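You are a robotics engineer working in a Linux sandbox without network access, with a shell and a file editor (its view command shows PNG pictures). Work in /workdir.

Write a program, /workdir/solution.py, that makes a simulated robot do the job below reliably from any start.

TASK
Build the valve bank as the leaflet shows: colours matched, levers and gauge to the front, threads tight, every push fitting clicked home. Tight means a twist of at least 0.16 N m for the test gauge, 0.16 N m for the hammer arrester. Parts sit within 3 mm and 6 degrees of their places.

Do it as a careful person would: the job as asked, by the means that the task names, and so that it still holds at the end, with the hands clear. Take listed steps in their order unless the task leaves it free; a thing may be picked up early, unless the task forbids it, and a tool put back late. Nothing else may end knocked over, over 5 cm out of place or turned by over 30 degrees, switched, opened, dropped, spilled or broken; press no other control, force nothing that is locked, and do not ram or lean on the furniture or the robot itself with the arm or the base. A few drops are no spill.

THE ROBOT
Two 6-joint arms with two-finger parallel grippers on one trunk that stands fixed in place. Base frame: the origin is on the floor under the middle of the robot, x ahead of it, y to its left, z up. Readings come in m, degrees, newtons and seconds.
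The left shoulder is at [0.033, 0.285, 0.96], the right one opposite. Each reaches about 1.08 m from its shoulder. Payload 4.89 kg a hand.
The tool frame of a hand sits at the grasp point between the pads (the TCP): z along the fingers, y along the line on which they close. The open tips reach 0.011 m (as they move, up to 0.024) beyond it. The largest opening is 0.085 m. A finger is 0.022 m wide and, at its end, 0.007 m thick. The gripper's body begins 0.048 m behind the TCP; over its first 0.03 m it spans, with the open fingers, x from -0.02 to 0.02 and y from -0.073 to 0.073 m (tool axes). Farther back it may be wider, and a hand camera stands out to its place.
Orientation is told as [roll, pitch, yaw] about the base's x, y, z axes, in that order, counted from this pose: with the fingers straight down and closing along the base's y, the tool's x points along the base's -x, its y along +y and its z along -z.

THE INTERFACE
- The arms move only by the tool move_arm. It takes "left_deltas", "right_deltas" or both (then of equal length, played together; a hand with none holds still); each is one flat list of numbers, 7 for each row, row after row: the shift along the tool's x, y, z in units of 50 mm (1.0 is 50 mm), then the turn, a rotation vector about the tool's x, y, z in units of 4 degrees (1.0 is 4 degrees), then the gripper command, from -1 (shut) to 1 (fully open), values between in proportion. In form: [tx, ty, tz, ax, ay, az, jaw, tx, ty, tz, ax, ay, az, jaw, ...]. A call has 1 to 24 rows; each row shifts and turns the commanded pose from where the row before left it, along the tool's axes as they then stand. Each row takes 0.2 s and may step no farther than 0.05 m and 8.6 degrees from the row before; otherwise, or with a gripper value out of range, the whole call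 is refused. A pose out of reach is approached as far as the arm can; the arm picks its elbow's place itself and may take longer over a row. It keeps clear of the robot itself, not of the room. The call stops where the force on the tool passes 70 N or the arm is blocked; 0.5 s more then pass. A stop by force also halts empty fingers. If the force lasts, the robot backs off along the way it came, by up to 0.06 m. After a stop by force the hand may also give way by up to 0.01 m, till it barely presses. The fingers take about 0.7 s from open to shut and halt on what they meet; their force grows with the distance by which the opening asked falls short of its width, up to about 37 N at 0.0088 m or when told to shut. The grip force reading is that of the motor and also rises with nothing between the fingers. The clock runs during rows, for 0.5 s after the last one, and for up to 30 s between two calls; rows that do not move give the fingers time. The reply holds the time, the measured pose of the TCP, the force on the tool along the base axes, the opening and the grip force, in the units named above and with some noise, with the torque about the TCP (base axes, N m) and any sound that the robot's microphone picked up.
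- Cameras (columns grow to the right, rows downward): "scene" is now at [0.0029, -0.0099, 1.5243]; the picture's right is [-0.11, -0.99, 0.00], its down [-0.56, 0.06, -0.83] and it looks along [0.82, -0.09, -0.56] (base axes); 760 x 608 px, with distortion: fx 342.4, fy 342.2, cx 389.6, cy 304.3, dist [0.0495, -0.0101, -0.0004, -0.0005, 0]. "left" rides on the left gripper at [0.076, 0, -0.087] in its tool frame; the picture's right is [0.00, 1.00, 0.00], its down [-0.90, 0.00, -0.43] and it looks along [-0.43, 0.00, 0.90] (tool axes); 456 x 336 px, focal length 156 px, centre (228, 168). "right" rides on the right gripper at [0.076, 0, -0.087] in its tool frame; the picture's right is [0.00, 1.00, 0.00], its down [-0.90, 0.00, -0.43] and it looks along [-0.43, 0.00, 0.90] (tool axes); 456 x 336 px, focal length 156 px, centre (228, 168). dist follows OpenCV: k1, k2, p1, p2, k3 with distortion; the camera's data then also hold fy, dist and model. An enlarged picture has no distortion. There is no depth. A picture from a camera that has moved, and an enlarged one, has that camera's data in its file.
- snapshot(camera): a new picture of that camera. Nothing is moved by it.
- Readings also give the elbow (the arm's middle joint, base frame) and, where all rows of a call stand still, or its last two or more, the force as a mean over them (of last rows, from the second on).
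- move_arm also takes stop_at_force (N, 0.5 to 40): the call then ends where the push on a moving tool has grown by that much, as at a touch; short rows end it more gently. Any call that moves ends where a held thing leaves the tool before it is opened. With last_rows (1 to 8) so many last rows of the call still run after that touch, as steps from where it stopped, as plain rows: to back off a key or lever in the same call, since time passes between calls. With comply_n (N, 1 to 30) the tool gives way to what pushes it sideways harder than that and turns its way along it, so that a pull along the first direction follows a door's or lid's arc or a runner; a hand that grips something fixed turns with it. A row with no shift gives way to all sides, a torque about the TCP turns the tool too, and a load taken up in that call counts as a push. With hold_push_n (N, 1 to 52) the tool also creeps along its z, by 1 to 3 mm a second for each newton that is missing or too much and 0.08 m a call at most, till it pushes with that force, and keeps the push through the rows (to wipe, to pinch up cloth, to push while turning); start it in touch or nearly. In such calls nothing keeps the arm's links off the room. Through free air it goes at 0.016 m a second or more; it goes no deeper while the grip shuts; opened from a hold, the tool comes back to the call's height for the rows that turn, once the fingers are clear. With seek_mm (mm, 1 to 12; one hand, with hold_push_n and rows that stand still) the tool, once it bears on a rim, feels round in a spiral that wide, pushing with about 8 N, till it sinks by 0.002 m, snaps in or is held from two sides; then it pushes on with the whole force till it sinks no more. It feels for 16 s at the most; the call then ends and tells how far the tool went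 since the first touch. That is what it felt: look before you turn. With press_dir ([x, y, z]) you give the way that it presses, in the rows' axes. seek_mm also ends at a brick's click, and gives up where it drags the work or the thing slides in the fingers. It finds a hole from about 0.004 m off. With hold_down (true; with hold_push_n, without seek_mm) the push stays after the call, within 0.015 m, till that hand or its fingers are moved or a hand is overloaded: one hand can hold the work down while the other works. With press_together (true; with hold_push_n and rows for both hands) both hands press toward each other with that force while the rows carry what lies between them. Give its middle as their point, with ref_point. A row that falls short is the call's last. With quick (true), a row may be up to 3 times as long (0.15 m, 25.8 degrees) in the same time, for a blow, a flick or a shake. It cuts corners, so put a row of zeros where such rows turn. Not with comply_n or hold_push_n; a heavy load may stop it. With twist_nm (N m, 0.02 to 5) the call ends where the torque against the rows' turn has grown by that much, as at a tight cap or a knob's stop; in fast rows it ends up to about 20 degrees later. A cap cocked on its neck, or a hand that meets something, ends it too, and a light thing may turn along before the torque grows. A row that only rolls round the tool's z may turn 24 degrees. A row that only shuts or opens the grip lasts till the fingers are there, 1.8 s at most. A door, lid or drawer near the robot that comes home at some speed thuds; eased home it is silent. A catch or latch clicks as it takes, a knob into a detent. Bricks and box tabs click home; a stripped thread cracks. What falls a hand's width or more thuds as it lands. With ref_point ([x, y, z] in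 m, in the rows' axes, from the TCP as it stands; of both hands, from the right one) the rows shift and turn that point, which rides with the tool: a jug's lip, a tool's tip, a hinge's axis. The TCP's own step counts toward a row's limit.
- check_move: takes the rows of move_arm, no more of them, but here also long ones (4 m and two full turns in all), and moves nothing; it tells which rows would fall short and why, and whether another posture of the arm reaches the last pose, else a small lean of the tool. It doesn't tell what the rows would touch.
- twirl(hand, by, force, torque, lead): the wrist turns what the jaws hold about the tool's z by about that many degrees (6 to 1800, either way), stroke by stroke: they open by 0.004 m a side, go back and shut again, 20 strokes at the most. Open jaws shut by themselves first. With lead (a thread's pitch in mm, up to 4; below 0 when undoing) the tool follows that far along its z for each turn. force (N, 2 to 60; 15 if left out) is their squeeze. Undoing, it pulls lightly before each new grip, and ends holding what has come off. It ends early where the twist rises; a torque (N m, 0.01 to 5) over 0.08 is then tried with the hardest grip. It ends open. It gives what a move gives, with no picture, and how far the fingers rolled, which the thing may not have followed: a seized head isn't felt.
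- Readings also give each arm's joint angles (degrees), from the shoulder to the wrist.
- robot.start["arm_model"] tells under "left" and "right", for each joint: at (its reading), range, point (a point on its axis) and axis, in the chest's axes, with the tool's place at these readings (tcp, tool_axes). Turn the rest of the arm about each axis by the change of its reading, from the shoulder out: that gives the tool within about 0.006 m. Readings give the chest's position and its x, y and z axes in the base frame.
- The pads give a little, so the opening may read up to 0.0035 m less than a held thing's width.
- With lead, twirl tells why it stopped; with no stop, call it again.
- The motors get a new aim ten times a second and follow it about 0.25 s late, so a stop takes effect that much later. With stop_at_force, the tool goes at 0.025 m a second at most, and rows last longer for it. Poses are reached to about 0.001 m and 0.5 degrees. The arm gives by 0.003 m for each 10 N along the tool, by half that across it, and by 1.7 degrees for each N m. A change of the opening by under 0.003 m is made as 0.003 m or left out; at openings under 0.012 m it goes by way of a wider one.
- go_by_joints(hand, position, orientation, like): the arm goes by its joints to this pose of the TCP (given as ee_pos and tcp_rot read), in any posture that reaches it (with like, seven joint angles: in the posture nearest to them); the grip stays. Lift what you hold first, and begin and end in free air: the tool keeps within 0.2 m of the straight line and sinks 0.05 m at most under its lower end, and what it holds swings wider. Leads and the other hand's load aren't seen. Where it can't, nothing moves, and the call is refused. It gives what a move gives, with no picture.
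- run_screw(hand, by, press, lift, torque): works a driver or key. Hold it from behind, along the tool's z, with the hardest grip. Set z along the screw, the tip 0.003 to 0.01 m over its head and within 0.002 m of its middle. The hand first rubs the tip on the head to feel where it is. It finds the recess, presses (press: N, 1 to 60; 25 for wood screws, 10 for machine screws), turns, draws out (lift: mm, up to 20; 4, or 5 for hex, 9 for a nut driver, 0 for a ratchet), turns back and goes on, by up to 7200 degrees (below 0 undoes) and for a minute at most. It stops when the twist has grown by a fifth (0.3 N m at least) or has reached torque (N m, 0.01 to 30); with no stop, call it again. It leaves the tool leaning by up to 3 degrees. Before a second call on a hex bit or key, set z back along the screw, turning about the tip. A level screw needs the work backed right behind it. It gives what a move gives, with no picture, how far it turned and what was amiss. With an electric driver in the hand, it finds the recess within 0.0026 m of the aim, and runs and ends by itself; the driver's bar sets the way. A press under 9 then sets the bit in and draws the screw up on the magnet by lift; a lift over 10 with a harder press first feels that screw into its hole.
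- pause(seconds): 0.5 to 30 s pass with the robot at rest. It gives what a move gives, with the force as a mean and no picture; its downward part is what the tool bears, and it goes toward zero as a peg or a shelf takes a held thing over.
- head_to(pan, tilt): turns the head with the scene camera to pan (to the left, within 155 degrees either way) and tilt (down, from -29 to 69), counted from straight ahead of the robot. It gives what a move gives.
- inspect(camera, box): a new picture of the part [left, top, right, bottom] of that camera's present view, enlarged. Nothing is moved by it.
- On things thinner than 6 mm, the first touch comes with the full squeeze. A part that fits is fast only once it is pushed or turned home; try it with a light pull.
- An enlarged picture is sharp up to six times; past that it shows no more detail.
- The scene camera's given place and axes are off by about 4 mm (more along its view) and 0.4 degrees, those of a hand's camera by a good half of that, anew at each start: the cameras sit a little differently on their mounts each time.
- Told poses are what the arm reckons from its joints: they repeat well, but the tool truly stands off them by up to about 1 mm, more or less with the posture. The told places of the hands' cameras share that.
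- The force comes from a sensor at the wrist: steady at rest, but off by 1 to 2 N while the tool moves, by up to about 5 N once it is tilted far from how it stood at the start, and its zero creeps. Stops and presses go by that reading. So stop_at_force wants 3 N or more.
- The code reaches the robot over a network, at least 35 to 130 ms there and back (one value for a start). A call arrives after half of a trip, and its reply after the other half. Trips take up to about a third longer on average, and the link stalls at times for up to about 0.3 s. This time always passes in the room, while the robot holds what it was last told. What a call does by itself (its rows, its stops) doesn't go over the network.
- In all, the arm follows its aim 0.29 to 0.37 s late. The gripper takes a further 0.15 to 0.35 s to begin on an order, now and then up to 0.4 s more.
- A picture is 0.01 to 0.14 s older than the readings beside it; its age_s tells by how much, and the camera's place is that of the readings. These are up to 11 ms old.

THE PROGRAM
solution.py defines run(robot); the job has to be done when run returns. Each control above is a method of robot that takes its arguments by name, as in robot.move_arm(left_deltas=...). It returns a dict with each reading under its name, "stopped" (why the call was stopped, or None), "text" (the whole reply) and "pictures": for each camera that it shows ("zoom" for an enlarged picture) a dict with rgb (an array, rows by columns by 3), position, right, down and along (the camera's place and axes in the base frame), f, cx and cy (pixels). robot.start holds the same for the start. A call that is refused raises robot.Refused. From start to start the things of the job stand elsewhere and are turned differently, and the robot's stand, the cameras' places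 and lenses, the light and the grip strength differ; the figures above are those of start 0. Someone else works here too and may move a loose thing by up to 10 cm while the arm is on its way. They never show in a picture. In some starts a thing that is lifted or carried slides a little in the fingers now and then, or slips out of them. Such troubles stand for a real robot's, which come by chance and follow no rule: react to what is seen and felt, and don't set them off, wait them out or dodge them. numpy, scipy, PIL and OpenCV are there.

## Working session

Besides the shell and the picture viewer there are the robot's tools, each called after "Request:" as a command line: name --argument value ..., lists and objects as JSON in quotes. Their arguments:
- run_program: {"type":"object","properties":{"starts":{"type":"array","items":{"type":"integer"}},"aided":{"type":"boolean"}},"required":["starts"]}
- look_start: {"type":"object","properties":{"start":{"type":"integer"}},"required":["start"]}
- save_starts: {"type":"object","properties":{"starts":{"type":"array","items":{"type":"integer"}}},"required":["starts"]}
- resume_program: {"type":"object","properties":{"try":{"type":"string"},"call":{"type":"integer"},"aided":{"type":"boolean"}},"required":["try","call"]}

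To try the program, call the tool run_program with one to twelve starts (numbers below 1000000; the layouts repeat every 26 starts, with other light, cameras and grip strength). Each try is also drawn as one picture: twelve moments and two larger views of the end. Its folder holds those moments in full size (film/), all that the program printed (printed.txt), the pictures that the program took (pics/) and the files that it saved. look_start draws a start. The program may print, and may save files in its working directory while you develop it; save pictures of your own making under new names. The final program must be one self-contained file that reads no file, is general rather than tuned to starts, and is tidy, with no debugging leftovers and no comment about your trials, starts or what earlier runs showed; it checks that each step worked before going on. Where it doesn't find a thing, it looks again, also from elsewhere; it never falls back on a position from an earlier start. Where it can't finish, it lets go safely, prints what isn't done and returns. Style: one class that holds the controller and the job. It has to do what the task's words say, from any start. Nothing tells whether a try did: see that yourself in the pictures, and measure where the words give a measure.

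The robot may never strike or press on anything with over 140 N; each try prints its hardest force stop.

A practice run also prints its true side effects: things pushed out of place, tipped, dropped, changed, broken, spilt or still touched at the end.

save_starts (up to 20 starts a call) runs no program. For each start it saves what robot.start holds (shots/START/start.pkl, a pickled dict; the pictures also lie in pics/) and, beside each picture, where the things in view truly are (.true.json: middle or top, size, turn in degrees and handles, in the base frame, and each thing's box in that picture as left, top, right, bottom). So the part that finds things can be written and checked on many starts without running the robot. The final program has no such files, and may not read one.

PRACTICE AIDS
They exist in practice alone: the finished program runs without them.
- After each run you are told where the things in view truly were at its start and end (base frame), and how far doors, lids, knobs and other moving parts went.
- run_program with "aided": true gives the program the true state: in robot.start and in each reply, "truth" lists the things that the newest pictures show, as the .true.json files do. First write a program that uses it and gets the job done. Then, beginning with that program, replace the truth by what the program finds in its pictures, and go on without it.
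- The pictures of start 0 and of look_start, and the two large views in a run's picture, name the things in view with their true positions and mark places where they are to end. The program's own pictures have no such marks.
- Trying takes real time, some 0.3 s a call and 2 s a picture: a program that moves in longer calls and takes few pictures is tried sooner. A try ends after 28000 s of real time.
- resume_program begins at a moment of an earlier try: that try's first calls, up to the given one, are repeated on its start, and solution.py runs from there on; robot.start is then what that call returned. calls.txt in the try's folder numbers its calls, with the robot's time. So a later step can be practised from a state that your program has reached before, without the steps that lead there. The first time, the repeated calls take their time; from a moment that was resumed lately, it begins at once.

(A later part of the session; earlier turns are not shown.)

```bash
cd /workdir/dev && cat p4*.py
```

```text
# ---------------------------------------------------------------- the things of the job
# A part's frame lies at its lower end as it is built in: z up along its axis, x to the back.

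TABLE = 0.740
COLOURS = ("red", "blue", "green", "yellow")
STUBS = dict(zip(COLOURS, (90, 30, -30, -90)))
PORTS = {"gauge": 162, "arrester": -162}


def kind_of(name):
    return name.split()[-1]


def has_front(name):
    return kind_of(name) in ("valve", "gauge")


def unspun(name, pose, reference):
    """A part's pose. A round part, whose turn about its axis can't be seen, keeps that of the reference."""
    return pose if has_front(name) else aimed(pose[:3, 3], pose[:3, 2], reference[:3, 0])


def end_for_end(body):
    return shift(z=2 * body.middle[2]) @ turn(Y, 180)


def manifold_shape():
    along = shift(z=28 * MM) @ turn(X, -90)
    solids = [block("steel", (-54.6, 34.6), (-209.8, 209.8), (0, 3.6)),
              solid("copper", -181, 181, 13.4, at=along, rims=(False, False))]
    for colour, y in STUBS.items():
        at = shift(y=y * MM)
        solids += [solid("copper", 38, 50, 10.2, at=at, rims=(False, False)), mouth(72, 5.7, at=at),
                   solid("copper", 50, 72, 7.45, at=at, rims=(False, True)),
                   block(colour, (-49.7, -28.3), (-25.7, 25.7), (3.6, 3.8), at)]
    for y in PORTS.values():
        side, at = np.sign(y), shift(y=y * MM)
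        solids += [solid("brass", 36, 58, 11.05, at=at, rims=(False, True)), mouth(58, 7.45, at=at),
                   block("black", (-19.4, 19.4), (-7.4, 7.4), (3.6, 28.8), shift(y=side * 125 * MM)),
                   solid("brass", *sorted((side * 180.8, side * 199.6)), 15.3, sides=6, at=along @ turn(Z, 30))]
    return shape(*solids)


def valve_shape(colour):
    return shape(*lathe("grey", [(0, 12.6), (17.7, 12.6), (22, 13.6), (34.1, 13.6), (38.4, 12.6), (56.1, 12.6)]),
                 mouth(56.1, 9.5), mouth(0, 9.5, False),
                 solid("grey", 12, 17.7, 6, at=shift(z=28 * MM) @ turn(Y, -90), rims=(False, False)),
                 block(colour, (-23.7, -17.7), (-4.6, 4.6), (14.6, 49.5)))


def gauge_shape():
    at = shift(z=45.5 * MM) @ turn(Y, 90)
    return shape(solid("brass", 0, 11.9, 6.05), solid("brass", 11.9, 21.8, 9.8, sides=6, at=turn(Z, 30)),
                 *lathe("black", [(-11, 23.3), (-9.6, 24.95), (9.6, 24.95), (11, 23.3)], at, 40, crease=60),
                 solid("dial", -11.1, -10.8, 22.6, sides=40, at=at, rims=(True, False)))


def arrester_shape():
    return shape(solid("brass", 0, 12.3, 5.95), solid("brass", 12.3, 21.9, 9.55, sides=12),
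                 *lathe("copper", [(21.9, 7.7), (27.8, 13.3), (85.1, 13.3), (91.3, 10.7), (94, 4)]))


MANIFOLD = manifold_shape()
RACK = shape(block("wood", (-145, 145), (-90, 90), (0, 14)),
             *(solid("wood", 14, 28, 7, at=shift(x * MM, -50 * MM), rims=(False, True)) for x in (-105, -35, 35, 105)))
HOLDER = shape(block("wood", (-30, 30), (-85, 85), (0, 12)),
               *(solid("wood", 12, 24, 12, at=shift(y=y * MM), rims=(False, True)) for y in (-45, 45)))
LEAFLET = shape(block("paper", (0, 2), (-212, 212), (0, 302), turn(Y, 30)), block("foot", (2, 190), (-212, 212), (0, 1)))
WALL = shape(block("wall", (-1000, 700), (-900, -770), (0, 900)))
BODIES = {"gauge": gauge_shape(), "arrester": arrester_shape(),
          "cover": shape(solid("black", 0, 13.6, 12.55), mouth(13.6, 9.5), mouth(0, 9.5, False)),
          "stop": shape(*lathe("white", [(0, 12.65), (22.8, 12.65), (26.8, 9.05)]), mouth(0, 8.5, False)),
          **{f"{colour} valve": valve_shape(colour) for colour in COLOURS},
          **{f"{colour} tube": shape(solid(colour, 0, 74.6, 8), mouth(74.6, 5.8), mouth(0, 5.8, False))
             for colour in COLOURS}}


def leaflet_steps(site):
    """The steps of the job for a manifold at this pose, each a list of seats. A seat's travel is the
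    way from where its part begins to go on till it is home. All parts that are pushed on click, save the covers."""
    def seat(name, y, home, entry, joint="push"):
        return Record(name=name, body=BODIES[name], pose=site @ shift(0, y * MM, home * MM),
                      travel=(entry - home) * MM, joint=joint, clicks=joint == "push" and name != "cover",
                      state="empty", fast=False, failed_grasps=[])

    return [[seat(name, y, 47.8, 58, "screw")] for name, y in PORTS.items()] + [
        [seat(f"{colour} valve", y, 54, 72) for colour, y in STUBS.items()],
        [seat(f"{colour} tube", y, 92, 110) for colour, y in STUBS.items()],
        [seat("cover", y, 110, 166.6) for y in STUBS.values()],
        [seat("stop", y, 149.5, 166.6) for y in STUBS.values()]]
```

```bash
cd /workdir/dev && cat p6*.py
```

```text
# ---------------------------------------------------------------- room for the arms

CRUISE = 0.1  # the least height over the table at which a hand travels
STANDOFF = 0.045  # how far back a hand waits before it goes in to grasp
HOVER = 0.03  # how far over its seat a part is looked at


def room(hand, pose, opening, things, held=None, enough=0.012):
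    """The gaps that a hand, its arm and what it holds leave to the table and to each of some things."""
    bodies = [(gripper(round(opening / MM)), pose)] + ([(held.body, pose @ inverse(held.grasp.pose))] if held else [])
    middles, radii = arm_spheres(hand, pose)
    gaps = [min((middles[:, 2] - radii).min(), *(carry(p, body.corners)[:, 2].min() for body, p in bodies)) - TABLE]
    for thing in things:
        if thing.name in HANDS:
            others, sizes = arm_spheres(thing.name, thing.pose)
            least = (np.linalg.norm(middles[:, None] - others, axis=2) - radii[:, None] - sizes).min() - 0.02
        elif (middles[:, 2] - radii).min() < thing.pose[2, 3] + 2 * thing.body.half.max() + enough:
            least = (clearance(thing.body, carry(inverse(thing.pose), middles)) - radii).min()
        else:
            least = enough
        gaps.append(min(least, *(gap(body, p, thing.body, thing.pose, enough) for body, p in bodies)))
    return np.minimum(gaps, enough)


def crowding(gaps):
    """What it costs to work with these gaps."""
    return np.inf if gaps.min() < 0.8 * MM else 3 * (np.maximum(0, 1 - gaps / (8 * MM)) ** 2).sum()


def strain(hand, *poses):
    """What it costs to reach all these poses, which is more near the arm's limits."""
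    slack = np.min([posture(hand, pose).slack for pose in poses], axis=0)
    return np.where(slack < 5, np.inf, 2 * np.maximum(0, 1 - slack / 30) ** 2)[()]


def way_to(hand, start, goal, opening, things, held=None):
    """The lowest clear way from one tool pose to another, as a list of poses that rests at its corners, or None."""
    gaps = functools.partial(room, hand, opening=opening, things=things, held=held, enough=0.02)
    needed = np.minimum(gaps(start), gaps(goal)) - 1.5 * MM

    def raised(pose, rise, inward):
        lowest = pose[2, 3] - room(hand, pose, opening, [], held, np.inf)[0]
        up = max(0, max(lowest + CRUISE, min(start[2, 3], goal[2, 3])) + rise - pose[2, 3])
        return frame(up * (Z + inward * unit((shoulder(hand) - pose[:3, 3]) * [1, 1, 0]))) @ pose

    leaving, arriving = ([pose @ shift(z=-back) for back in (0, 0.08)] for pose in (start, goal))
    for rise, first, last, inward in itertools.product((0, 0.03, 0.06, 0.1, 0.14, 0.19, 0.25, 0.32), leaving, arriving, (0, 0.5, 1.2)):
        stations = [start, first, raised(first, rise, inward), raised(last, rise, inward), last, goal]
        legs = [route(hand, a, b) for a, b in zip(stations, stations[1:]) if not np.allclose(a, b)]
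        path = [pose for leg in legs for pose in leg + leg[-1:]] + [goal]
        if posture(hand, np.array(path)).slack.min() > min(2, posture(hand, start).slack - 2):
            halves = [frame((a[:3, 3] + b[:3, 3]) / 2, b[:3, :3]) for a, b in zip([start] + path, path)]
            if all((gaps(pose) >= needed).all() for pose in path + halves):
                return path
    return None


def lookouts(hand, mount, spot, things):
    """Two tool poses from which a hand's camera sees a spot well, one from each side, or fewer."""
    away, poses = unit((spot - shoulder(hand)) * [1, 1, 0]), []
    marks = spot + 0.012 * np.vstack([np.eye(3), -np.eye(3)[:2]])
    for side in (-1, 1):
        options = []
        for tilt, distance, roll in itertools.product((0, 15, 30, 45), (0.11, 0.14, 0.18, 0.22), (60, 100, 25, 140)):
            z = away * np.sin(np.radians(tilt)) - Z * np.cos(np.radians(tilt))
            options.append((tilt / 30 + distance * 12 + abs(roll - 70) / 50, rolled(hand, spot - distance * z, z, side * roll)))
        least, best = np.inf, None
        for cost, pose in sorted(options, key=lambda option: option[0]):
            cost += strain(hand, pose)
            if cost < least and room(hand, pose, FULL_OPENING, things, enough=0.02).min() >= 0.02:
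                eye = (pose @ mount)[:3, 3]
                hidden = [hides(t.body, carry(inverse(t.pose), marks), carry(inverse(t.pose), eye)) for t in things]
                cost += 4 * np.any(hidden, axis=0).mean()
                if cost < least:
                    least, best = cost, pose
        poses += [best] * (best is not None)
    return poses


# ---------------------------------------------------------------- grasps, and chains of them from table to seat

def family(width, cost, heights, azimuths, tilts, depths=(0.016,), before=(np.eye(4),), aside=0):
    """Grasps as grasp_at gives them, with heights in mm, moved aside along the closing line and then by each of before."""
    return [Record(pose=at @ grasp_at(height * MM, azimuth, tilt, depth) @ shift(y=aside * np.sign(180 - azimuth)),
                   width=width * MM, cost=cost + 120 * (depth - depths[0]))
            for at, height, azimuth, tilt, depth in itertools.product(before, heights, azimuths, tilts, depths)]


def low_grasps(width, floor):
    """Grasps from above on a low round part, with the lowest corner of the pads at a height (mm) near its axis."""
    grasps = []
    for tilt in spread(0, 8, 16, 24, 32, 40, 48, 56):
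        slant = np.sin(np.radians(abs(tilt)))
        inset = min(11, 2.2 / max(slant, 0.01))
        pose = grasp_at((floor + inset * slant) * MM, 0, tilt, tip_reach(width * MM)) @ shift(x=np.sign(tilt) * (inset - 11) * MM)
        grasps.append(Record(pose=pose, width=width * MM, cost=0))
    return grasps


def spread(*angles):
    return sorted({sign * a for a in angles for sign in (-1, 1)})


@functools.lru_cache(maxsize=None)
def grasps_of(kind):
    """The ways to hold a kind of part. For a round part only those at azimuth 0 are listed."""
    top, side, bottom = spread(0, 8, 16, 24, 32, 42), spread(60, 75, 90, 105, 120), spread(150, 180)
    if kind == "gauge":
        rim = [shift(z=0.0455) @ turn(X, a) for a in range(0, 360, 15)]
        grasps = (family(22, 0, [45.5], (90, 270), range(-135, 136, 15), (0.022, 0.03, 0.036))
                  + family(50, 0, [0], (0, 180), (45, 60, 75, 90, 105, 120, 135), (0.017, 0.020), rim))
    elif kind == "valve":
        along, across = [a + b for a in (0, 180) for b in (-18, 0, 18)], [a + b for a in (90, 270) for b in (-20, 0, 20)]
        ends = [shift(z=0.028) @ turn(Z, a) @ turn(X, 90) for a in range(0, 360, 15)]
        grasps = (family(25.2, 0, [46], along, top) + family(27, 0.3, (12, 28), along, side + bottom)
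                  + family(37.5, 0.8, [28], across, side, (0.013, 0.015), aside=5 * MM)
                  + family(37.5, 1.5, [42], across, top, aside=5 * MM)
                  + family(25.2, 1, [2], range(0, 360, 15), spread(90, 115), (0.016, 0.019))
                  + family(56.1, 2.5, [0], [0], spread(90), (0.013,), ends))
    elif kind == "arrester":
        grasps = (family(26.6, 0, [74], [0], top) + family(26.6, 0, (42, 52, 62), [0], side, (0.016, 0.020))
                  + family(26.6, 0.5, (33, 72, 80), [0], side, (0.016, 0.020)))
    elif kind == "tube":
        grasps = family(16, 0, [58], [0], top) + family(16, 0.3, (15, 37), [0], side, (0.019,))
    elif kind == "stop":
        grasps = low_grasps(25.3, 6) + family(25.3, 1, [10], [0], side + bottom, (0.018,))
    else:
        grasps = low_grasps(25.1, 2.5) + family(25.1, 1, [11], [0], side, (0.018,))
    body = BODIES.get(kind) or BODIES[f"red {kind}"]
    return [g for g in grasps if all(gap(gripper(round(g.width / MM) + 4), g.pose @ shift(z=-back), body, np.eye(4), 0) == 0
                                     for back in (0, 0.012, 0.024))]


@functools.lru_cache(maxsize=None)
def symmetries(kind, step):
    """The turns that leave a kind of part as it is."""
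    turns = [np.eye(4)] if has_front(kind) else [turn(Z, a) for a in range(0, 360, step)]
    if kind in ("tube", "cover"):
        turns += [end_for_end(BODIES.get(kind) or BODIES["red tube"]) @ t for t in turns]
    return np.array(turns)


def cheapest(options, extra, count):
    """The few options with the least cost, after adding an extra that is slow to work out."""
    chosen = []
    for option in sorted(options, key=lambda o: o.cost):
        if option.cost >= (chosen[-1].cost if len(chosen) == count else np.inf):
            break
        option.cost += extra(option)
        if option.cost < np.inf:
            chosen = sorted(chosen + [option], key=lambda o: o.cost)[:count]
    return chosen


def wound(seat, tool, degrees):
    """A tool pose turned clockwise about a seat's axis."""
    return seat.pose @ turn(Z, -degrees) @ inverse(seat.pose) @ tool


def stances(hand, grasp, thing, purpose):
    """The ways in which an arm can reach a grasp on a part, either where it lies or in its seat."""
    twins = symmetries(kind_of(thing.name), 15)
    tools = thing.pose @ twins @ grasp.pose
    lean = np.degrees(np.arccos(np.clip(-tools[:, 2, 2], -1, 1)))
    usable = lean <= {"pick": 62, "push": 45, "screw": 20}[purpose]
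    if not usable.any():
        return []
    twins, tools, lean = twins[usable], tools[usable], lean[usable]
    if purpose == "pick":
        reached = [tools @ shift(z=-STANDOFF), shift(z=STANDOFF) @ tools]
    else:
        reached = [shift(z=thing.travel + HOVER) @ tools]
        reached += [wound(thing, tools, degrees) for degrees in range(10, 191, 10) if purpose == "screw"]
    costs = lean / 2 if purpose == "screw" else (lean / 35) ** 2
    costs = costs + strain(hand, tools, *reached) + abs(posture(hand, tools).roll) / 400
    return [Record(hand=hand, grasp=grasp, twin=twin, tool=tool, cost=cost, back=-tool[:3, 2] if purpose == "pick" else Z)
            for twin, tool, cost in zip(twins, tools, costs) if cost < np.inf]


def picks_of(part):
    return [s for hand in HANDS for grasp in grasps_of(kind_of(part.name)) for s in stances(hand, grasp, part, "pick")]


def tightness(stance, things):
    """What the things round a stance add to its cost. Chooses how far the fingers open there."""
    least, width = np.inf, stance.grasp.width
    shut = crowding(room(stance.hand, stance.tool, width, things))
    for extra in (0.018, 0.012, 0.007) if shut < np.inf else ():
        gaps = np.min([room(stance.hand, frame(stance.back * way) @ stance.tool, width + extra, things)
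                       for way in (0, 0.02, STANDOFF)], axis=0)
        cost = (shut + crowding(gaps)) / 2 + 60 * (0.018 - extra)
        if cost < least:
            least, stance.opening = cost, width + extra
        if crowding(gaps) < shut + 0.3:
            break
    return least


def easiest(options, things):
    """The stance that costs least among the things round it, or None."""
    return next(iter(cheapest(options, lambda stance: tightness(stance, things), 1)), None)


def set_downs(hand, part, site, things):
    """The stances in which a held part comes to rest on the freest spots in front of the manifold."""
    spots = carry(site, [(x, y, 0) for x in (-0.14, -0.12) for y in np.arange(-0.45, 0.45, 0.03)])
    free = np.min([clearance(t.body, carry(inverse(t.pose), spots + 0.01 * Z)) for t in things], axis=0)
    costs = 60 * np.maximum(0, 0.07 - free) + 4 * abs(spots[:, 1] - 0.08 * SIDE[hand])
    rests, options = resting_poses(part.name), []
    if part.name in PORTS:  # these can't stand on their stems; if need be they are let go nearly flat
        rests = [(turn(Y, tilt) @ turn(Z, roll), range(0, 360, 15)) for tilt in (90, 58) for roll in range(0, 360, 180)]
    for spot, (rank, (rest, headings)) in itertools.product(np.argsort(costs)[:3], enumerate(rests)):
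        poses = np.array([frame(spots[spot]) @ turn(Z, h) @ frame(-carry(rest, part.body.middle)) @ rest for h in headings])
        for pose in grounded(part.body, poses, [], 0):
            for stance in stances(hand, part.grasp, placed(part.name, part.body, pose), "pick"):
                stance.cost += costs[spot] + 3 * rank + 2 * pose[0, 2]
                stance.tool = shift(z=MM) @ stance.tool
                options.append(stance)
    return options


def meeting(kind, giver, given, taken, site, things):
    """Where and how the other hand best takes a part over, or None. Given and taken are the two grasps."""
    pairs = []
    for twin in symmetries(kind, 45):
        relative = inverse(given.pose) @ twin @ taken.pose
        apart = angle(relative[:3, 2], Z)
        if apart > 55:
            pairs.append(Record(twin=twin, relative=relative, cost=(max(0, apart - 90) / 60) ** 2))

    def squeeze(pair):
        giving, taking = (gripper(round(g.width / MM) + 14) for g in (given, taken))
        return crowding(np.array([min(gap(giving, np.eye(4), taking, pair.relative @ shift(z=back), 0.008)
                                      for back in (0, -0.02, -0.045))]))

    places = [(shift(site[0] + ahead, 0, TABLE + height) @ turn(Y, -pitch) @ turn(Z, swivel), 6 * (height - 0.13) - 4 * (ahead + 0.1))
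              for pitch, swivel, ahead, height in itertools.product((0, 25, 50, 75), spread(0, 25, 50), (-0.1, -0.14), (0.13, 0.19, 0.26))] if pairs else []

    def reach(pair):
        inner = aimed(carry(inverse(given.pose), [0, 0, 0.03]), Z + pair.relative[:3, 2] + 0.01 * X, Z - pair.relative[:3, 2])
        tools = np.array([p for p, _ in places]) @ aimed(np.zeros(3), -Z, -SIDE[giver] * Y) @ inverse(inner)
        takers = tools @ pair.relative
        costs = (strain(giver, tools, tools @ shift(z=-0.06)) + strain(other(giver), takers, takers @ shift(z=-0.07))
                 + [cost for _, cost in places])
        options = [Record(tool=tool, taker=taker, cost=cost) for tool, taker, cost in zip(tools, takers, costs)]

        def cramped(option):
            giving = placed(giver, gripper(round(given.width / MM)), option.tool)
            clear = [room(giver, option.tool, given.width, things, enough=0.025).min() >= 0.025,
                     room(other(giver), option.taker, taken.width, things, enough=0.025).min() >= 0.025,
                     room(other(giver), option.taker, taken.width, [giving]).min() > 0]
            return 0 if all(clear) else np.inf

        pair.place = next(iter(cheapest(options, cramped, 1)), None)
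        return pair.place.cost if pair.place else np.inf

    return next(iter(cheapest(cheapest(pairs, squeeze, 3), reach, 1)), None)


def plan_chain(starts, seat, site, things):
    """The cheapest chain of grasps that brings a part to its seat, handing it over where need be, or None.
    A start is a stance to pick it up by, or just the hand and grasp that hold it. Each later link has
    its hand and grasp, the meeting at which it begins and the link before it; the last has its stance."""
    kind, toll = kind_of(seat.name), 9
    relays = [g for g in grasps_of(kind) if abs(g.pose[2, 2]) < 0.55 and g.cost < 0.4 and g.width < 0.03][::3]
    queue, order, settled, endings, givers = [], itertools.count(), set(), {}, [0] * 4

    def still_to_pay(hand, grasp):
        if (hand, id(grasp)) not in endings:
            endings[hand, id(grasp)] = stances(hand, grasp, seat, seat.joint)
        return min([s.cost for s in endings[hand, id(grasp)]], default=toll)

    def price(grasp):
        failures = sum(f.width == grasp.width and not differ(f.pose, grasp.pose, 0.01, 25) for f in seat.failed_grasps)
        return grasp.cost + 4 * max(0, failures - 1)

    def queue_up(step, link, ahead):
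        if link.cost + ahead < np.inf:
            heapq.heappush(queue, (link.cost + ahead, next(order), step, link))

    for start in starts:
        link = Record(hand=start.hand, grasp=start.grasp, cost=start.cost + price(start.grasp), before=None, pick=start)
        queue_up("pick" if hasattr(start, "tool") else "hold", link, still_to_pay(link.hand, link.grasp))
    while queue:
        _, _, step, link = heapq.heappop(queue)
        key = link.hand, id(link.grasp)
        if step == "done":
            return link
        if step == "seat":
            link.cost += tightness(link.stance, things)
            queue_up("done", link, 0)
        elif key in settled:
            continue
        elif step == "hold":
            settled.add(key)
            for stance in endings[key]:
                queue_up("seat", Record(**{**vars(link), "cost": link.cost + stance.cost, "stance": stance}), 0)
            depth = len(links_of(link))
            if givers[depth] < (0, 24, 12, 0)[depth]:
                givers[depth] += 1
                queue_up("give", Record(hand=link.hand, grasp=None, cost=link.cost, giver=link), toll)
        elif step == "give":
            taker = other(link.hand)
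            for grasp in grasps_of(kind):
                if still_to_pay(taker, grasp) < toll or not link.giver.before and any(grasp is g for g in relays):
                    queue_up("meet", Record(hand=taker, grasp=grasp, cost=link.cost + toll + price(grasp), before=link.giver),
                             still_to_pay(taker, grasp))
        else:
            if step == "pick":
                link.cost += tightness(link.pick, things)
            else:
                link.meeting = meeting(kind, link.before.hand, link.before.grasp, link.grasp, site, things)
                link.cost += link.meeting.cost if link.meeting else np.inf
            queue_up("hold", link, still_to_pay(link.hand, link.grasp))
    return None


def links_of(link):
    return links_of(link.before) + [link] if link else []
```

```bash
cd /workdir/dev && sed -n 1,300p p7*.py
```

```text
# ---------------------------------------------------------------- the robot and its job

PARTS = [seat.name for step in leaflet_steps(np.eye(4)) for seat in step]
CAMERA_PLAY = {"scene": [4, 4, 6, 0.4, 0.4, 0.4], **dict.fromkeys(HANDS, [2.5, 2.5, 3, 0.25, 0.25, 0.25])}
GIVE = 0.5 * MM  # how far the arm yields to a newton along the tool


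class Trouble(Exception):
    """A step did not turn out as it should."""


class Defeat(Exception):
    """The job can't be finished."""


class ValveBank:
    """Drives the robot and builds the valve bank."""

    def __init__(self, robot):
        self.robot, self.readings, self.snapped = robot, robot.start, False
        self.opening, self.held = dict.fromkeys(HANDS, FULL_OPENING), dict.fromkeys(HANDS)
        self.aim, self.rests = {hand: self.pose(hand) for hand in HANDS}, dict.fromkeys(HANDS, 1)
        self.cameras = {name: Record(mount=np.eye(4), grey=None, play=CAMERA_PLAY[name], wide=picture)
                        for name, picture in robot.start["pictures"].items()}
        for hand in HANDS:
            self.cameras[hand].place = inverse(self.pose(hand)) @ told_pose(self.cameras[hand].wide)
        self.site, self.steps, self.vain_searches, self.attempt = None, [], 0, None
        self.fixtures, self.loose, self.last_seen, self.shifted = [], [], {}, set()

    # -------- readings

    def pose(self, hand):
        axes = Rotation.from_euler("xyz", self.readings[f"{hand}_tcp_rot"], degrees=True).as_matrix()
        return frame(self.readings[f"{hand}_ee_pos"], axes @ DOWN)

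    def force(self, hand):
        return np.array(self.readings.get(f"{hand}_mean force", self.readings[f"{hand}_force"]))

    def twist(self, hand):
        return self.readings[f"{hand}_moment"][2]

    def width(self, hand):
        return self.readings[f"{hand}_gripper_width"]

    # -------- what is where

    def built(self):
        return [seat for step in self.steps for seat in step if seat.state != "empty"]

    def in_hand(self, hand):
        part = self.held[hand]
        return [placed(part.name, part.body, self.pose(hand) @ inverse(part.grasp.pose))] if part else []

    def standing(self, but=None):
        """Everything that stands on the table."""
        return [thing for thing in self.fixtures + self.built() + self.loose if thing is not but]

    def obstacles(self, hand, but=None):
        """Everything that a hand has to keep clear of."""
        partner = other(hand)
        arm = placed(partner, gripper(round(self.width(partner) / MM)), self.pose(partner))
        return self.standing(but) + [arm] + self.in_hand(partner)

    def missing(self):
        """The names of the parts whose whereabouts are unknown."""
        known = Counter(part.name for part in self.built() + self.loose + list(filter(None, self.held.values())))
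        return list((Counter(PARTS) - known).elements())

    # -------- moving

    def call(self, control, **arguments):
        try:
            self.readings = getattr(self.robot, control)(**arguments)
        except self.robot.Refused as refusal:
            raise Trouble(f"{control} was refused: {refusal}") from refusal
        self.snapped |= any(sound in str(self.readings.get("heard")) for sound in ("snap", "click"))

    def play(self, paths, **options):
        """Move each hand through its list of poses. Gives the reason if the move was stopped."""
        count, stopped = max(map(len, paths.values())), None
        for first in range(0, count, 24):
            rows, ends = {}, {}
            for hand, path in paths.items():
                poses = [self.aim[hand]] + (path + path[-1:] * (count - len(path)))[first:first + 24]
                jaw, ends[hand] = 2 * min(1, self.opening[hand] / FULL_OPENING) - 1, poses[-1]
                rows[f"{hand}_deltas"] = np.ravel([[*(inverse(a) @ b)[:3, 3] / 0.05, *rotation_between(a, b) / 4, jaw]
                                                   for a, b in zip(poses, poses[1:])]).tolist()
            self.call("move_arm", **rows, **options)
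            self.aim.update(ends)
            stopped = self.readings["stopped"]
            for hand in paths if stopped or "hold_push_n" in options else ():
                self.aim[hand], self.rests[hand] = self.pose(hand), 0
            if "left the tool" in str(stopped):
                self.call("pause", seconds=1.5)
            self.mind_grips()
            if stopped:
                break
        return stopped

    def mind_grips(self):
        for hand, part in self.held.items():
            if part and self.width(hand) < 5 * MM:
                self.last_seen[part.name] = middle_of(self.in_hand(hand)[0])
                self.held[hand] = None
                raise Trouble(f"the {part.name} slipped out of the fingers")

    def reckon(self, hand):
        """A hand in free air comes to rest round about its aim, so each rest tells more of where that aim is."""
        self.rests[hand] = 1 if differ(self.aim[hand], self.pose(hand), 2.5 * MM, 1.5) else self.rests[hand] + 1
        self.aim[hand] = blend(self.aim[hand], self.pose(hand), max(0.3, 1 / self.rests[hand]))

    def glide(self, hand, goal, pace=0.02, **options):
        """Move a hand in a straight line. Gives the reason if the move was stopped."""
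        return self.play({hand: line(self.aim[hand], goal, pace)}, **options)

    def settle(self, hand, goal, reach=0.02):
        """Bring a hand to a near pose, exactly so for the point that lies reach beyond its TCP."""
        for _ in range(3):
            if self.play({hand: line(self.aim[hand], goal, 0.015) + [goal]}):
                raise Trouble(f"the {hand} hand was stopped near its goal")
            self.reckon(hand)
            if not differ(self.pose(hand) @ shift(z=reach), goal @ shift(z=reach), 0.9 * MM, 0.9):
                return

    def travel(self, hand, goal, opening=FULL_OPENING):
        """Move a hand to a far pose, round whatever is in the way. Empty fingers take this opening."""
        part = self.held[hand]
        if not part:
            self.opening[hand] = opening
        span = self.width(hand) if part else opening
        path = way_to(hand, self.aim[hand], goal, span, self.obstacles(hand), part)
        if path is None:
            raise Trouble(f"the {hand} hand has no clear way")
        if self.play({hand: path}):
            raise Trouble(f"the {hand} hand was stopped on its way")
        self.reckon(hand)

    def park(self, *hands):
        """Take hands out of the way of each other and of the head's view."""
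        for hand in hands:
            goal = frame((0.45, 0.41 * SIDE[hand], 1.3), DOWN)
            if np.linalg.norm(self.pose(hand)[:3, 3] - goal[:3, 3]) > 0.03:
                self.travel(hand, goal)

    def set_fingers(self, hand, opening):
        self.opening[hand] = opening
        self.play({hand: [self.aim[hand]]})

    def let_go(self, hand, opening, back):
        """Open the fingers and draw the hand back."""
        self.held[hand] = None
        self.set_fingers(hand, opening)
        if self.glide(hand, frame(back) @ self.aim[hand]):
            raise Trouble(f"the {hand} hand was stopped as it drew back")
        self.reckon(hand)

    # -------- looking

    def enlargement(self, name, spot, radius):
        """A picture of one camera that shows this far to either side of a spot."""
        wide = self.cameras[name].wide
        eye = self.pose(name) @ self.cameras[name].place if name in HANDS else told_pose(wide)
        x, y, z = carry(inverse(eye), spot)
        size = np.array(wide["rgb"].shape[1::-1])
        half = size / 2 * np.clip(2 * wide["f"] * radius / z / size[0], 1 / 6, 1)
        middle = np.clip([wide["cx"] + wide["f"] * x / z, wide["cy"] + wide["f"] * y / z], half, size - half)
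        box = np.round([*middle - half, *middle + half]).astype(int).tolist()
        return self.robot.inspect(camera=name, box=box)["pictures"]["zoom"]

    def glance(self, name, spot, radius):
        """A view round a spot, blind where the robot itself shows."""
        view = make_view(self.enlargement(name, spot, radius), self.cameras[name])
        for hand in HANDS:
            shade(view.blind, view, gripper(round(self.width(hand) / MM)).solids, self.pose(hand), 3)
        return view

    def overview(self, pan=0, tilt=42):
        """The head's view of the whole table, with both hands parked."""
        self.park(*HANDS)
        self.call("head_to", pan=pan, tilt=tilt)
        self.cameras["scene"].wide = self.robot.snapshot(camera="scene")["pictures"]["scene"]
        tiles = [self.enlargement("scene", (0.815, y, 0.76), 0.29) for y in (0.44, 0.09, -0.24, -0.56)]
        return make_view(joined(tiles), self.cameras["scene"])

    def worktop(self, spot=None, radius=9):
        """The corners of the patch of the table round a spot on which things may be."""
        middle = np.zeros(3) if spot is None else carry(inverse(self.site), spot)
        corners = [middle + radius * heading(a) for a in range(0, 360, 45)]
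        return carry(self.site, np.clip(corners, (-0.19, -0.59, 0), (0.42, 0.59, 0)))

    def find_manifold(self):
        """Find the manifold and, by it, how each camera sits on its mount. Gives the head's view."""
        ahead = np.array([(x, y, TABLE) for x in (0.6, 1.1) for y in (-0.6, 0.6)])
        for pan, tilt in ((0, 42), (8, 38), (-8, 46)):
            overview = self.overview(pan, tilt)
            rough = search("manifold", MANIFOLD, [overview], [], ahead)
            if rough and rough.trust > 0.5:
                break
        else:
            raise Trouble("the manifold was not found")
        views = []
        for roll, height in ((-110, 0.19), (0, 0.16), (110, 0.19)):
            goals = {h: rolled(h, carry(rough.pose, (-0.01, 0.15 * SIDE[h], height)), -Z, roll) for h in HANDS}
            if self.play({h: route(h, self.aim[h], goals[h]) + [goals[h]] * 2 for h in HANDS}):
                raise Trouble("the hands were stopped over the manifold")
            views += [self.glance(h, carry(rough.pose, (-0.01, 0.12 * SIDE[h], 0.03)), 0.18) for h in HANDS]
        guesses = [shift(x * MM, y * MM) @ rough.pose for x, y in itertools.product((-16, -8, 0, 8, 16), repeat=2)]
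        pose = max((fit(MANIFOLD, g, views, [20, 20, 0.01, 0.01, 0.01, 3], (6, 4, 3)) for g in guesses), key=lambda f: f[1])[0]
        pose, _ = calibrate(MANIFOLD, pose, views, (7, 6, 5, 4, 3, 2, 1.5))
        overview.camera.mount = inverse(overview.told) @ pose @ inverse(rough.pose) @ overview.told
        self.site, confirmed = calibrate(MANIFOLD, pose, [overview] + views, (3, 2, 2, 1.5, 1, 0.8))
        if np.median(confirmed) < 0.4:
            raise Trouble("the cameras don't agree on the manifold")
        bare = carry(self.site, [(x, y, 0) for x in (-0.16, -0.13, -0.1, -0.08, 0.09, 0.11) for y in np.arange(-0.45, 0.2, 0.01)])
        for camera in self.cameras.values():
            camera.grey = np.median(np.vstack([tones_at(v, bare) for v in [overview] + views if v.camera is camera]), axis=0)
        overview.paints = {}
        return overview

    def survey(self, view):
        """Note the boards and the leaflet, and add the missing parts that the head's view shows. Gives those parts."""
        self.fixtures = [placed("manifold", MANIFOLD, self.site), placed("wall", WALL, self.site)]
        for name, body in (("rack", RACK), ("holder", HOLDER), ("leaflet", LEAFLET)):
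            self.fixtures += filter(None, [find_fixture(name, body, view, self.fixtures + self.built(), self.worktop())])
        found = find_parts(self.missing(), [view], self.standing(), self.worktop())
        self.loose += found
        return found

    def examine(self, spot, radius=0.07):
        """Look at a patch of the table from two sides and take stock of the parts on it."""
        hands = sorted(HANDS, key=lambda h: np.linalg.norm(shoulder(h) - spot))
        plans = ((h, lookouts(h, self.cameras[h].place, spot, self.standing())) for h in hands)
        hand, poses = next(((h, poses) for h, poses in plans if len(poses) == 2), (None, None))
        if hand is None:
            return
        self.park(other(hand))
        views = []
        for pose in poses[::1 if posture(hand, self.pose(hand)).roll < 0 else -1]:
            self.travel(hand, pose)
            views.append(self.glance(hand, spot, radius + 0.025))

        def apart(part):
            return np.linalg.norm((middle_of(part) - spot)[:2])

        expected = [part for part in self.loose if apart(part) < radius]
        self.loose = [part for part in self.loose if apart(part) >= radius]
        found = find_parts(self.missing(), views, self.standing(), self.worktop(spot, radius), expected, least=0.75)
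        self.loose += found
        for part in expected:
            self.last_seen[part.name] = middle_of(part)
            free = all(gap(part.body, part.pose, t.body, t.pose) > -2 * MM for t in found)
            if apart(part) > radius / 2 and free and part.name in self.missing():
                self.loose.append(part)

    def find_missing(self, *names):
        """Search for those of some parts that are missing: with the head, and then patch by patch with the hands."""
        def wanted():
            return [name for name in self.missing() if name in names]

        for part in self.survey(self.overview()) if wanted() else ():
            self.examine(middle_of(part))
        spots = list(carry(self.site, [(x, y, 0.02) for x in (-0.1, 0.06, 0.22) for y in np.linspace(-0.5, 0.5, 7)]))
        rack = next((middle_of(t) for t in self.fixtures if t.name == "rack"), self.site[:3, 3])
        while spots and wanted():
            likely = self.last_seen.get(wanted()[0], rack)
            spots.sort(key=lambda spot: np.linalg.norm(spot - likely))
            self.examine(spots.pop(0), 0.115)

    def locate(self, name):
        """A loose part of this name, freshly seen from close by."""
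        for _ in range(4):
            self.find_missing(name)
            spot = next((middle_of(part) for part in self.loose if part.name == name), None)
            if spot is None:
                self.vain_searches += 1
                break
            self.examine(spot)
            for part in self.loose:
                if part.name == name and np.linalg.norm(middle_of(part) - spot) < 0.035:
                    return part
        raise (Defeat if self.vain_searches > 2 else Trouble)(f"the {name} was not found")

    def look_at_held(self, hand, views, offset=np.eye(4)):
        """Measure how a part sits in the fingers. Tells whether it has stayed about where it was in them."""
        part, tool = self.held[hand], offset @ self.pose(hand)
        before, pads, fits = part.grasp.pose, tip_reach(self.width(hand)) - 0.01, []
        for x, z, pitch in itertools.product((0, -4, 4, -8, 8), (0, -4, 4, 8), (0, -10, 10)):
            guess = tool @ shift(x * MM, 0, pads + z * MM) @ turn(Y, pitch) @ shift(z=-pads) @ inverse(before)
            pose, confirmed = fit(part.body, guess, views, [2, 2, 2, 3, 3, 3], (3, 2, 1.3, 0.8))
            fits.append((confirmed - 0.05 * any((x, z, pitch)), pose))
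        pose, confirmed = refit(part.name, max(fits, key=lambda f: f[0])[1], views, [1, 1, 1, 1.5, 1.5, 1.5])
        if confirmed < 0.3:
            self.put_aside(hand)
            raise Trouble(f"the {part.name} could not be made out in the hand")
        part.grasp.pose = inverse(unspun(part.name, pose, tool @ inverse(before))) @ tool
        return not differ(before, part.grasp.pose, 3 * MM, 4)

    def look_at_bank(self, hand, spot, but=None):
```

```bash
cd /workdir/dev && sed -n 301,600p p7*.py
```

```text
        """Views of a spot on the bank by a hand and by the head, made to agree on where the bank is.
        Also gives the shift from where the hand is told to be to where it stands against the bank."""
        views = [self.glance(hand, spot, 0.075), self.glance("scene", spot, 0.1)]
        bank = self.fixtures[:1] + [seat for seat in self.built() if seat is not but]
        shifts = [register(view, bank, self.in_hand(hand) + [but] * bool(but)) for view in views]
        return views, shifts[0]

    # -------- taking, passing on and laying down

    def take(self, hand, part, grasp, goal):
        """Go in from the standoff and shut the fingers on a part."""
        self.settle(hand, goal @ shift(z=-STANDOFF + 0.01))
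        self.glide(hand, goal, stop_at_force=5)
        if (inverse(goal) @ self.pose(hand))[2, 3] < -2 * MM:
            self.glide(hand, goal @ shift(z=-STANDOFF))
            raise Trouble(f"the fingers met something at the {part.name}")
        opening = self.opening[hand]
        self.set_fingers(hand, 0)
        if abs(self.width(hand) - grasp.width) > 4 * MM:
            self.let_go(hand, opening, -STANDOFF * goal[:3, 2])
            raise Trouble(f"the fingers did not shut properly on the {part.name}")
        self.held[hand] = Record(name=part.name, body=part.body, grasp=Record(pose=grasp.pose, width=grasp.width, cost=0))

    def pick(self, stance, part):
        hand, self.attempt = stance.hand, stance.grasp
        self.park(other(hand))
        self.travel(hand, stance.tool @ shift(z=-STANDOFF), stance.opening)
        view = self.glance(hand, middle_of(part), 0.06)
        part.pose, confirmed = fit(part.body, part.pose, [view], [2, 2, 0.4, 0.5, 0.5, 2], blockers=self.standing(part))
        if confirmed < 0.4:
            raise Trouble(f"the {part.name} is no longer where it was")
        self.take(hand, part, stance.grasp, part.pose @ stance.twin @ stance.grasp.pose)
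        self.loose = [thing for thing in self.loose if thing is not part]
        if self.glide(hand, shift(z=STANDOFF) @ self.aim[hand], 0.01):
            raise Trouble(f"the {part.name} did not come up freely")

    def hand_over(self, link):
        """Pass the held part to the hand and grasp of a link."""
        taker, giver, place = link.hand, link.before.hand, link.meeting.place
        part, self.attempt = self.held[giver], link.grasp
        self.park(taker)
        self.travel(giver, place.tool)
        self.travel(taker, place.taker @ shift(z=-STANDOFF), link.grasp.width + 0.014)
        if self.look_at_held(giver, [self.glance(hand, middle_of(self.in_hand(giver)[0]), 0.06) for hand in HANDS]):
            self.take(taker, part, link.grasp, self.in_hand(giver)[0].pose @ link.meeting.twin @ link.grasp.pose)
            self.let_go(giver, part.grasp.width + 0.014, -0.06 * self.pose(giver)[:3, 2])

    def put_aside(self, hand):
        """Lay the held part down on a free spot in front of the manifold."""
        part = self.held[hand]
        options = set_downs(hand, part, self.site, self.standing())
        stance = easiest(options, self.standing())
        if stance is None:
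            stance = Record(tool=rolled(hand, carry(self.site, (-0.12, 0, 0.07)), -Z, 0), opening=FULL_OPENING, back=Z)
        self.park(other(hand))
        self.travel(hand, shift(z=HOVER) @ stance.tool)
        self.glide(hand, shift(z=-0.05) @ stance.tool, stop_at_force=4)
        self.loose += self.in_hand(hand)
        self.let_go(hand, stance.opening, STANDOFF * stance.back)

    def move_aside(self, part):
        """Take a part from where it is to a free spot, if it can be picked up. Tells whether it could."""
        stance = easiest(picks_of(part), self.standing(part))
        if stance:
            self.pick(stance, part)
            self.put_aside(stance.hand)
        return stance is not None

    def fetch_early(self):
        """Bring forward the small parts that would be hard to get at once the bank stands before them."""
        bank = self.fixtures + [seat for step in self.steps[:4] for seat in step]
        for spot in [middle_of(part) for part in self.loose if part.name in ("cover", "stop")
                     and getattr(easiest(picks_of(part), bank), "cost", np.inf) > 2.5]:
            self.examine(spot)
            for part in [t for t in self.loose if t.name in ("cover", "stop") and np.linalg.norm(middle_of(t) - spot) < 0.02]:
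                self.move_aside(part)

    def fetch(self, seat):
        """Pick a part up for a seat, or else make that possible by moving it or its nearest neighbour."""
        part = self.locate(seat.name)
        links = links_of(plan_chain(picks_of(part), seat, self.site[:3, 3], self.standing(part)))
        roundabout = len(links) > 1 and part.pose[2, 2] > 0.9 and seat.joint == "push" and id(seat) not in self.shifted
        if links and not roundabout:
            return self.pick(links[0].pick, part)
        self.shifted.add(id(seat))
        near = [t for t in self.loose if gap(t.body, t.pose, part.body, part.pose) < 0.03]
        if not any(map(self.move_aside, sorted(near, key=lambda t: np.linalg.norm(middle_of(t) - middle_of(part))))):
            raise Trouble(f"the {seat.name} can't be picked up")

    # -------- fitting

    def mount(self, stance, seat):
        """Bring the held part over its seat, line it up by sight and put it in."""
        hand, part = stance.hand, self.held[stance.hand]
        part.grasp.pose = stance.twin @ part.grasp.pose
        self.park(other(hand))
        self.travel(hand, shift(z=seat.travel + HOVER) @ stance.tool)
        views, offset = self.look_at_bank(hand, carry(seat.pose, (seat.travel + HOVER / 2) * Z))
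        if not self.look_at_held(hand, views, offset):
            return
        home = inverse(offset) @ seat.pose @ part.grasp.pose
        self.settle(hand, shift(z=seat.travel + 2.5 * MM) @ home, -part.grasp.pose[2, 3] / home[2, 2])
        rest = self.force(hand)
        self.snapped = False
        self.glide(hand, shift(z=-2 * MM) @ home, 0.004, stop_at_force=4)
        if self.pose(hand)[2, 3] - home[2, 3] > seat.travel - 3 * MM:
            self.glide(hand, shift(z=seat.travel + HOVER) @ home)
            raise Trouble(f"the {seat.name} landed on the rim of its seat")
        seat.state, seat.fast = "set", False
        try:
            if seat.joint == "screw":
                self.screw_in(hand, seat, home)
            else:
                self.push_in(hand, home, rest, 45 if seat.clicks else 8)
                seat.fast = self.snapped or not seat.clicks
        finally:
            self.let_go(hand, stance.opening, (seat.travel + HOVER) * Z)

    def push_in(self, hand, home, rest, limit):
        """Push down in small steps, yielding sideways, till something snaps, the fingers slide or the force is at its limit."""
        for _ in range(24):
            load, left = self.force(hand) - rest, self.pose(hand)[2, 3] - home[2, 3]
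            if self.snapped and left < 2 * MM or left < -3 * MM or load[2] > limit:
                break
            self.play({hand: [frame([*load[:2] * GIVE / 4, -2.4 * MM]) @ self.aim[hand]]})
        self.glide(hand, shift(z=max(0, self.force(hand)[2] - rest[2] - 2) * GIVE) @ self.aim[hand])

    def screw_in(self, hand, seat, home):
        """Turn a part in by half turns till the twist rises, then in small steps till it is tight."""
        start = aimed([*seat.pose[:2, 3], home[2, 3] + 2 * MM], -Z, home[:3, 0])
        rest, turned, tightening = self.twist(hand), 0, 0
        for _ in range(70):
            if turned > (188 if tightening else 90):
                part, self.held[hand] = self.held[hand], None
                self.set_fingers(hand, 2 * part.body.half[1] + 0.022)
                self.play({hand: [self.aim[hand] @ turn(Z, -a) for a in np.linspace(20, 180, 9)]})
                turned = turned - 180 if tightening else 0
                self.settle(hand, wound(seat, start, turned))
                self.set_fingers(hand, 0)
                self.held[hand] = part
            if tightening:
                before = self.twist(hand) - rest
                self.play({hand: [wound(seat, self.aim[hand], 2 if before < 0.25 else 1)]})
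                tightening += 1
                if before > 0.14 and self.twist(hand) - rest > min(before + 0.14, 0.6) or tightening > 40:
                    break
            else:
                stroke = [wound(seat, self.aim[hand], a) for a in np.linspace(0, 180, 23)[1:]]
                tightening = int(bool(self.play({hand: stroke}, hold_push_n=4, twist_nm=0.12)))
            turned = (rotation_between(start, self.pose(hand))[2] + 45) % 360 - 45
        seat.fast = self.twist(hand) - rest > 0.2

    def press(self, seat):
        """Push a part home from above with the fingertips."""
        top, opening = seat.body.corners[:, 2].max(), 0.012 if kind_of(seat.name) == "valve" else 0
        grasps = [Record(pose=grasp_at(top, azimuth, tilt, tip_reach(opening)), width=opening)
                  for azimuth in range(0, 360, 30) for tilt in spread(0, 8, 16)]
        options = [s for hand in HANDS for grasp in grasps for s in stances(hand, grasp, seat, "push")]
        for stance in options:
            stance.cost += angle(stance.tool[:3, 2], -Z) / 4
        stance = easiest(options, self.standing(seat))
        if stance is None:
            raise Trouble(f"no hand can press on the {seat.name}")
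        hand = stance.hand
        self.park(other(hand))
        self.travel(hand, shift(z=seat.travel + 0.01) @ stance.tool, opening)
        self.settle(hand, shift(z=seat.travel) @ stance.tool)
        rest, self.snapped = self.force(hand), False
        self.glide(hand, shift(z=-4 * MM) @ stance.tool, 0.004, stop_at_force=4)
        self.push_in(hand, stance.tool, rest, 55)
        seat.fast = True
        self.let_go(hand, opening, STANDOFF * Z)
        self.set_fingers(hand, FULL_OPENING)

    def turn_home(self, seat, pose):
        """Take hold again of a part that sits in this pose, to screw it tight or to swivel its front to the front."""
        seen = Record(**{**vars(seat), "pose": pose})
        options = [s for hand in HANDS for grasp in grasps_of(kind_of(seat.name)) for s in stances(hand, grasp, seen, "screw")]
        stance = easiest(options, self.standing(seat))
        if stance is None:
            raise Trouble(f"no hand can turn the {seat.name}")
        hand = stance.hand
        self.park(other(hand))
        self.travel(hand, stance.tool @ shift(z=-STANDOFF), stance.opening)
        goal = inverse(self.look_at_bank(hand, middle_of(seat), seat)[1]) @ stance.tool
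        self.take(hand, seat, stance.grasp, goal)
        try:
            if seat.joint == "screw":
                self.screw_in(hand, seat, goal)
            else:
                self.glide(hand, wound(seat, self.aim[hand], rotation_between(seat.pose, pose)[2]))
        finally:
            self.let_go(hand, stance.opening, STANDOFF * Z)

    def check(self, seat):
        """See whether a part sits home in its seat, from more sides if in doubt, and set it right if it doesn't."""
        hand = min(HANDS, key=lambda h: np.linalg.norm(self.pose(h)[:3, 3] - seat.pose[:3, 3]))
        views = self.look_at_bank(hand, middle_of(seat), seat)[0]
        pose = seated_pose(seat, views, self.standing(seat))
        if pose is None or differ(seat.pose, pose, 2 * MM, 3.5):
            for lookout in lookouts(hand, self.cameras[hand].place, middle_of(seat), self.standing()):
                self.travel(hand, lookout)
                views.append(self.look_at_bank(hand, middle_of(seat), seat)[0][0])
            pose = seated_pose(seat, views, self.standing(seat))
        if pose is None:
            seat.state, self.last_seen[seat.name] = "empty", middle_of(seat)
            raise Trouble(f"the {seat.name} is not on its seat")
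        if seat.clicks and (not seat.fast or pose[2, 3] - seat.pose[2, 3] > 1.8 * MM):
            self.press(seat)
        elif not seat.fast or seat.clicks and abs(rotation_between(seat.pose, pose)[2]) > 3.5:
            self.turn_home(seat, pose)
        elif differ(seat.pose, pose, 2.8 * MM, 5.5):
            raise Trouble(f"the {seat.name} sits askew")
        else:
            seat.state = "done"

    # -------- the job

    def advance(self, seat):
        """Do the next thing that brings a seat nearer to being filled."""
        hand = next((h for h in HANDS if self.held[h]), None)
        if seat.state == "set":
            return self.check(seat)
        if hand is None:
            return self.fetch(seat)
        holding = Record(hand=hand, grasp=self.held[hand].grasp, cost=0)
        wanted = self.held[hand].name == seat.name
        links = links_of(plan_chain([holding], seat, self.site[:3, 3], self.standing())) if wanted else []
        if not links:
            self.put_aside(hand)
        elif len(links) > 1:
            self.hand_over(links[1])
        else:
            self.mount(links[0].stance, seat)

    def complete(self, step):
        """Fill the seats of a step, beginning with parts that stand upright. A seat that gives trouble waits its turn."""
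        upright = {part.name for part in self.loose if part.pose[2, 2] > 0.9}
        queue = sorted(step, key=lambda seat: seat.name not in upright)
        for _ in range(20 + 10 * len(step)):
            queue = [seat for seat in queue if seat.state != "done"]
            if not queue:
                return
            try:
                self.attempt = None
                self.advance(queue[0])
            except Trouble as trouble:
                print(f"Trying again, as {trouble}.")
                queue[0].failed_grasps += filter(None, [self.attempt])
                if queue[0].state == "empty" and not any(self.held.values()):
                    queue.append(queue.pop(0))
        raise Trouble(f"the {queue[0].name} could not be fitted")

    def build(self):
        try:
            overview = self.find_manifold()
            self.steps = leaflet_steps(self.site)
            self.survey(overview)
            self.find_missing(*PARTS)
            self.fetch_early()
            for step in self.steps:
                self.complete(step)
        except (Trouble, Defeat) as trouble:
            print(f"Giving up, as {trouble}.")
        self.withdraw()
        undone = [seat.name for step in self.steps for seat in step if seat.state != "done"] if self.steps else PARTS
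        print(f"Not done: {', '.join(undone)}." if undone else "The valve bank is built.")

    def withdraw(self):
        """Lay down whatever is still held and take the hands away."""
        for hand in HANDS:
            try:
                if self.held[hand]:
                    self.put_aside(hand)
                self.park(hand)
            except Trouble as trouble:
                print(f"The {hand} hand could not withdraw, as {trouble}.")


def run(robot):
    ValveBank(robot).build()
```

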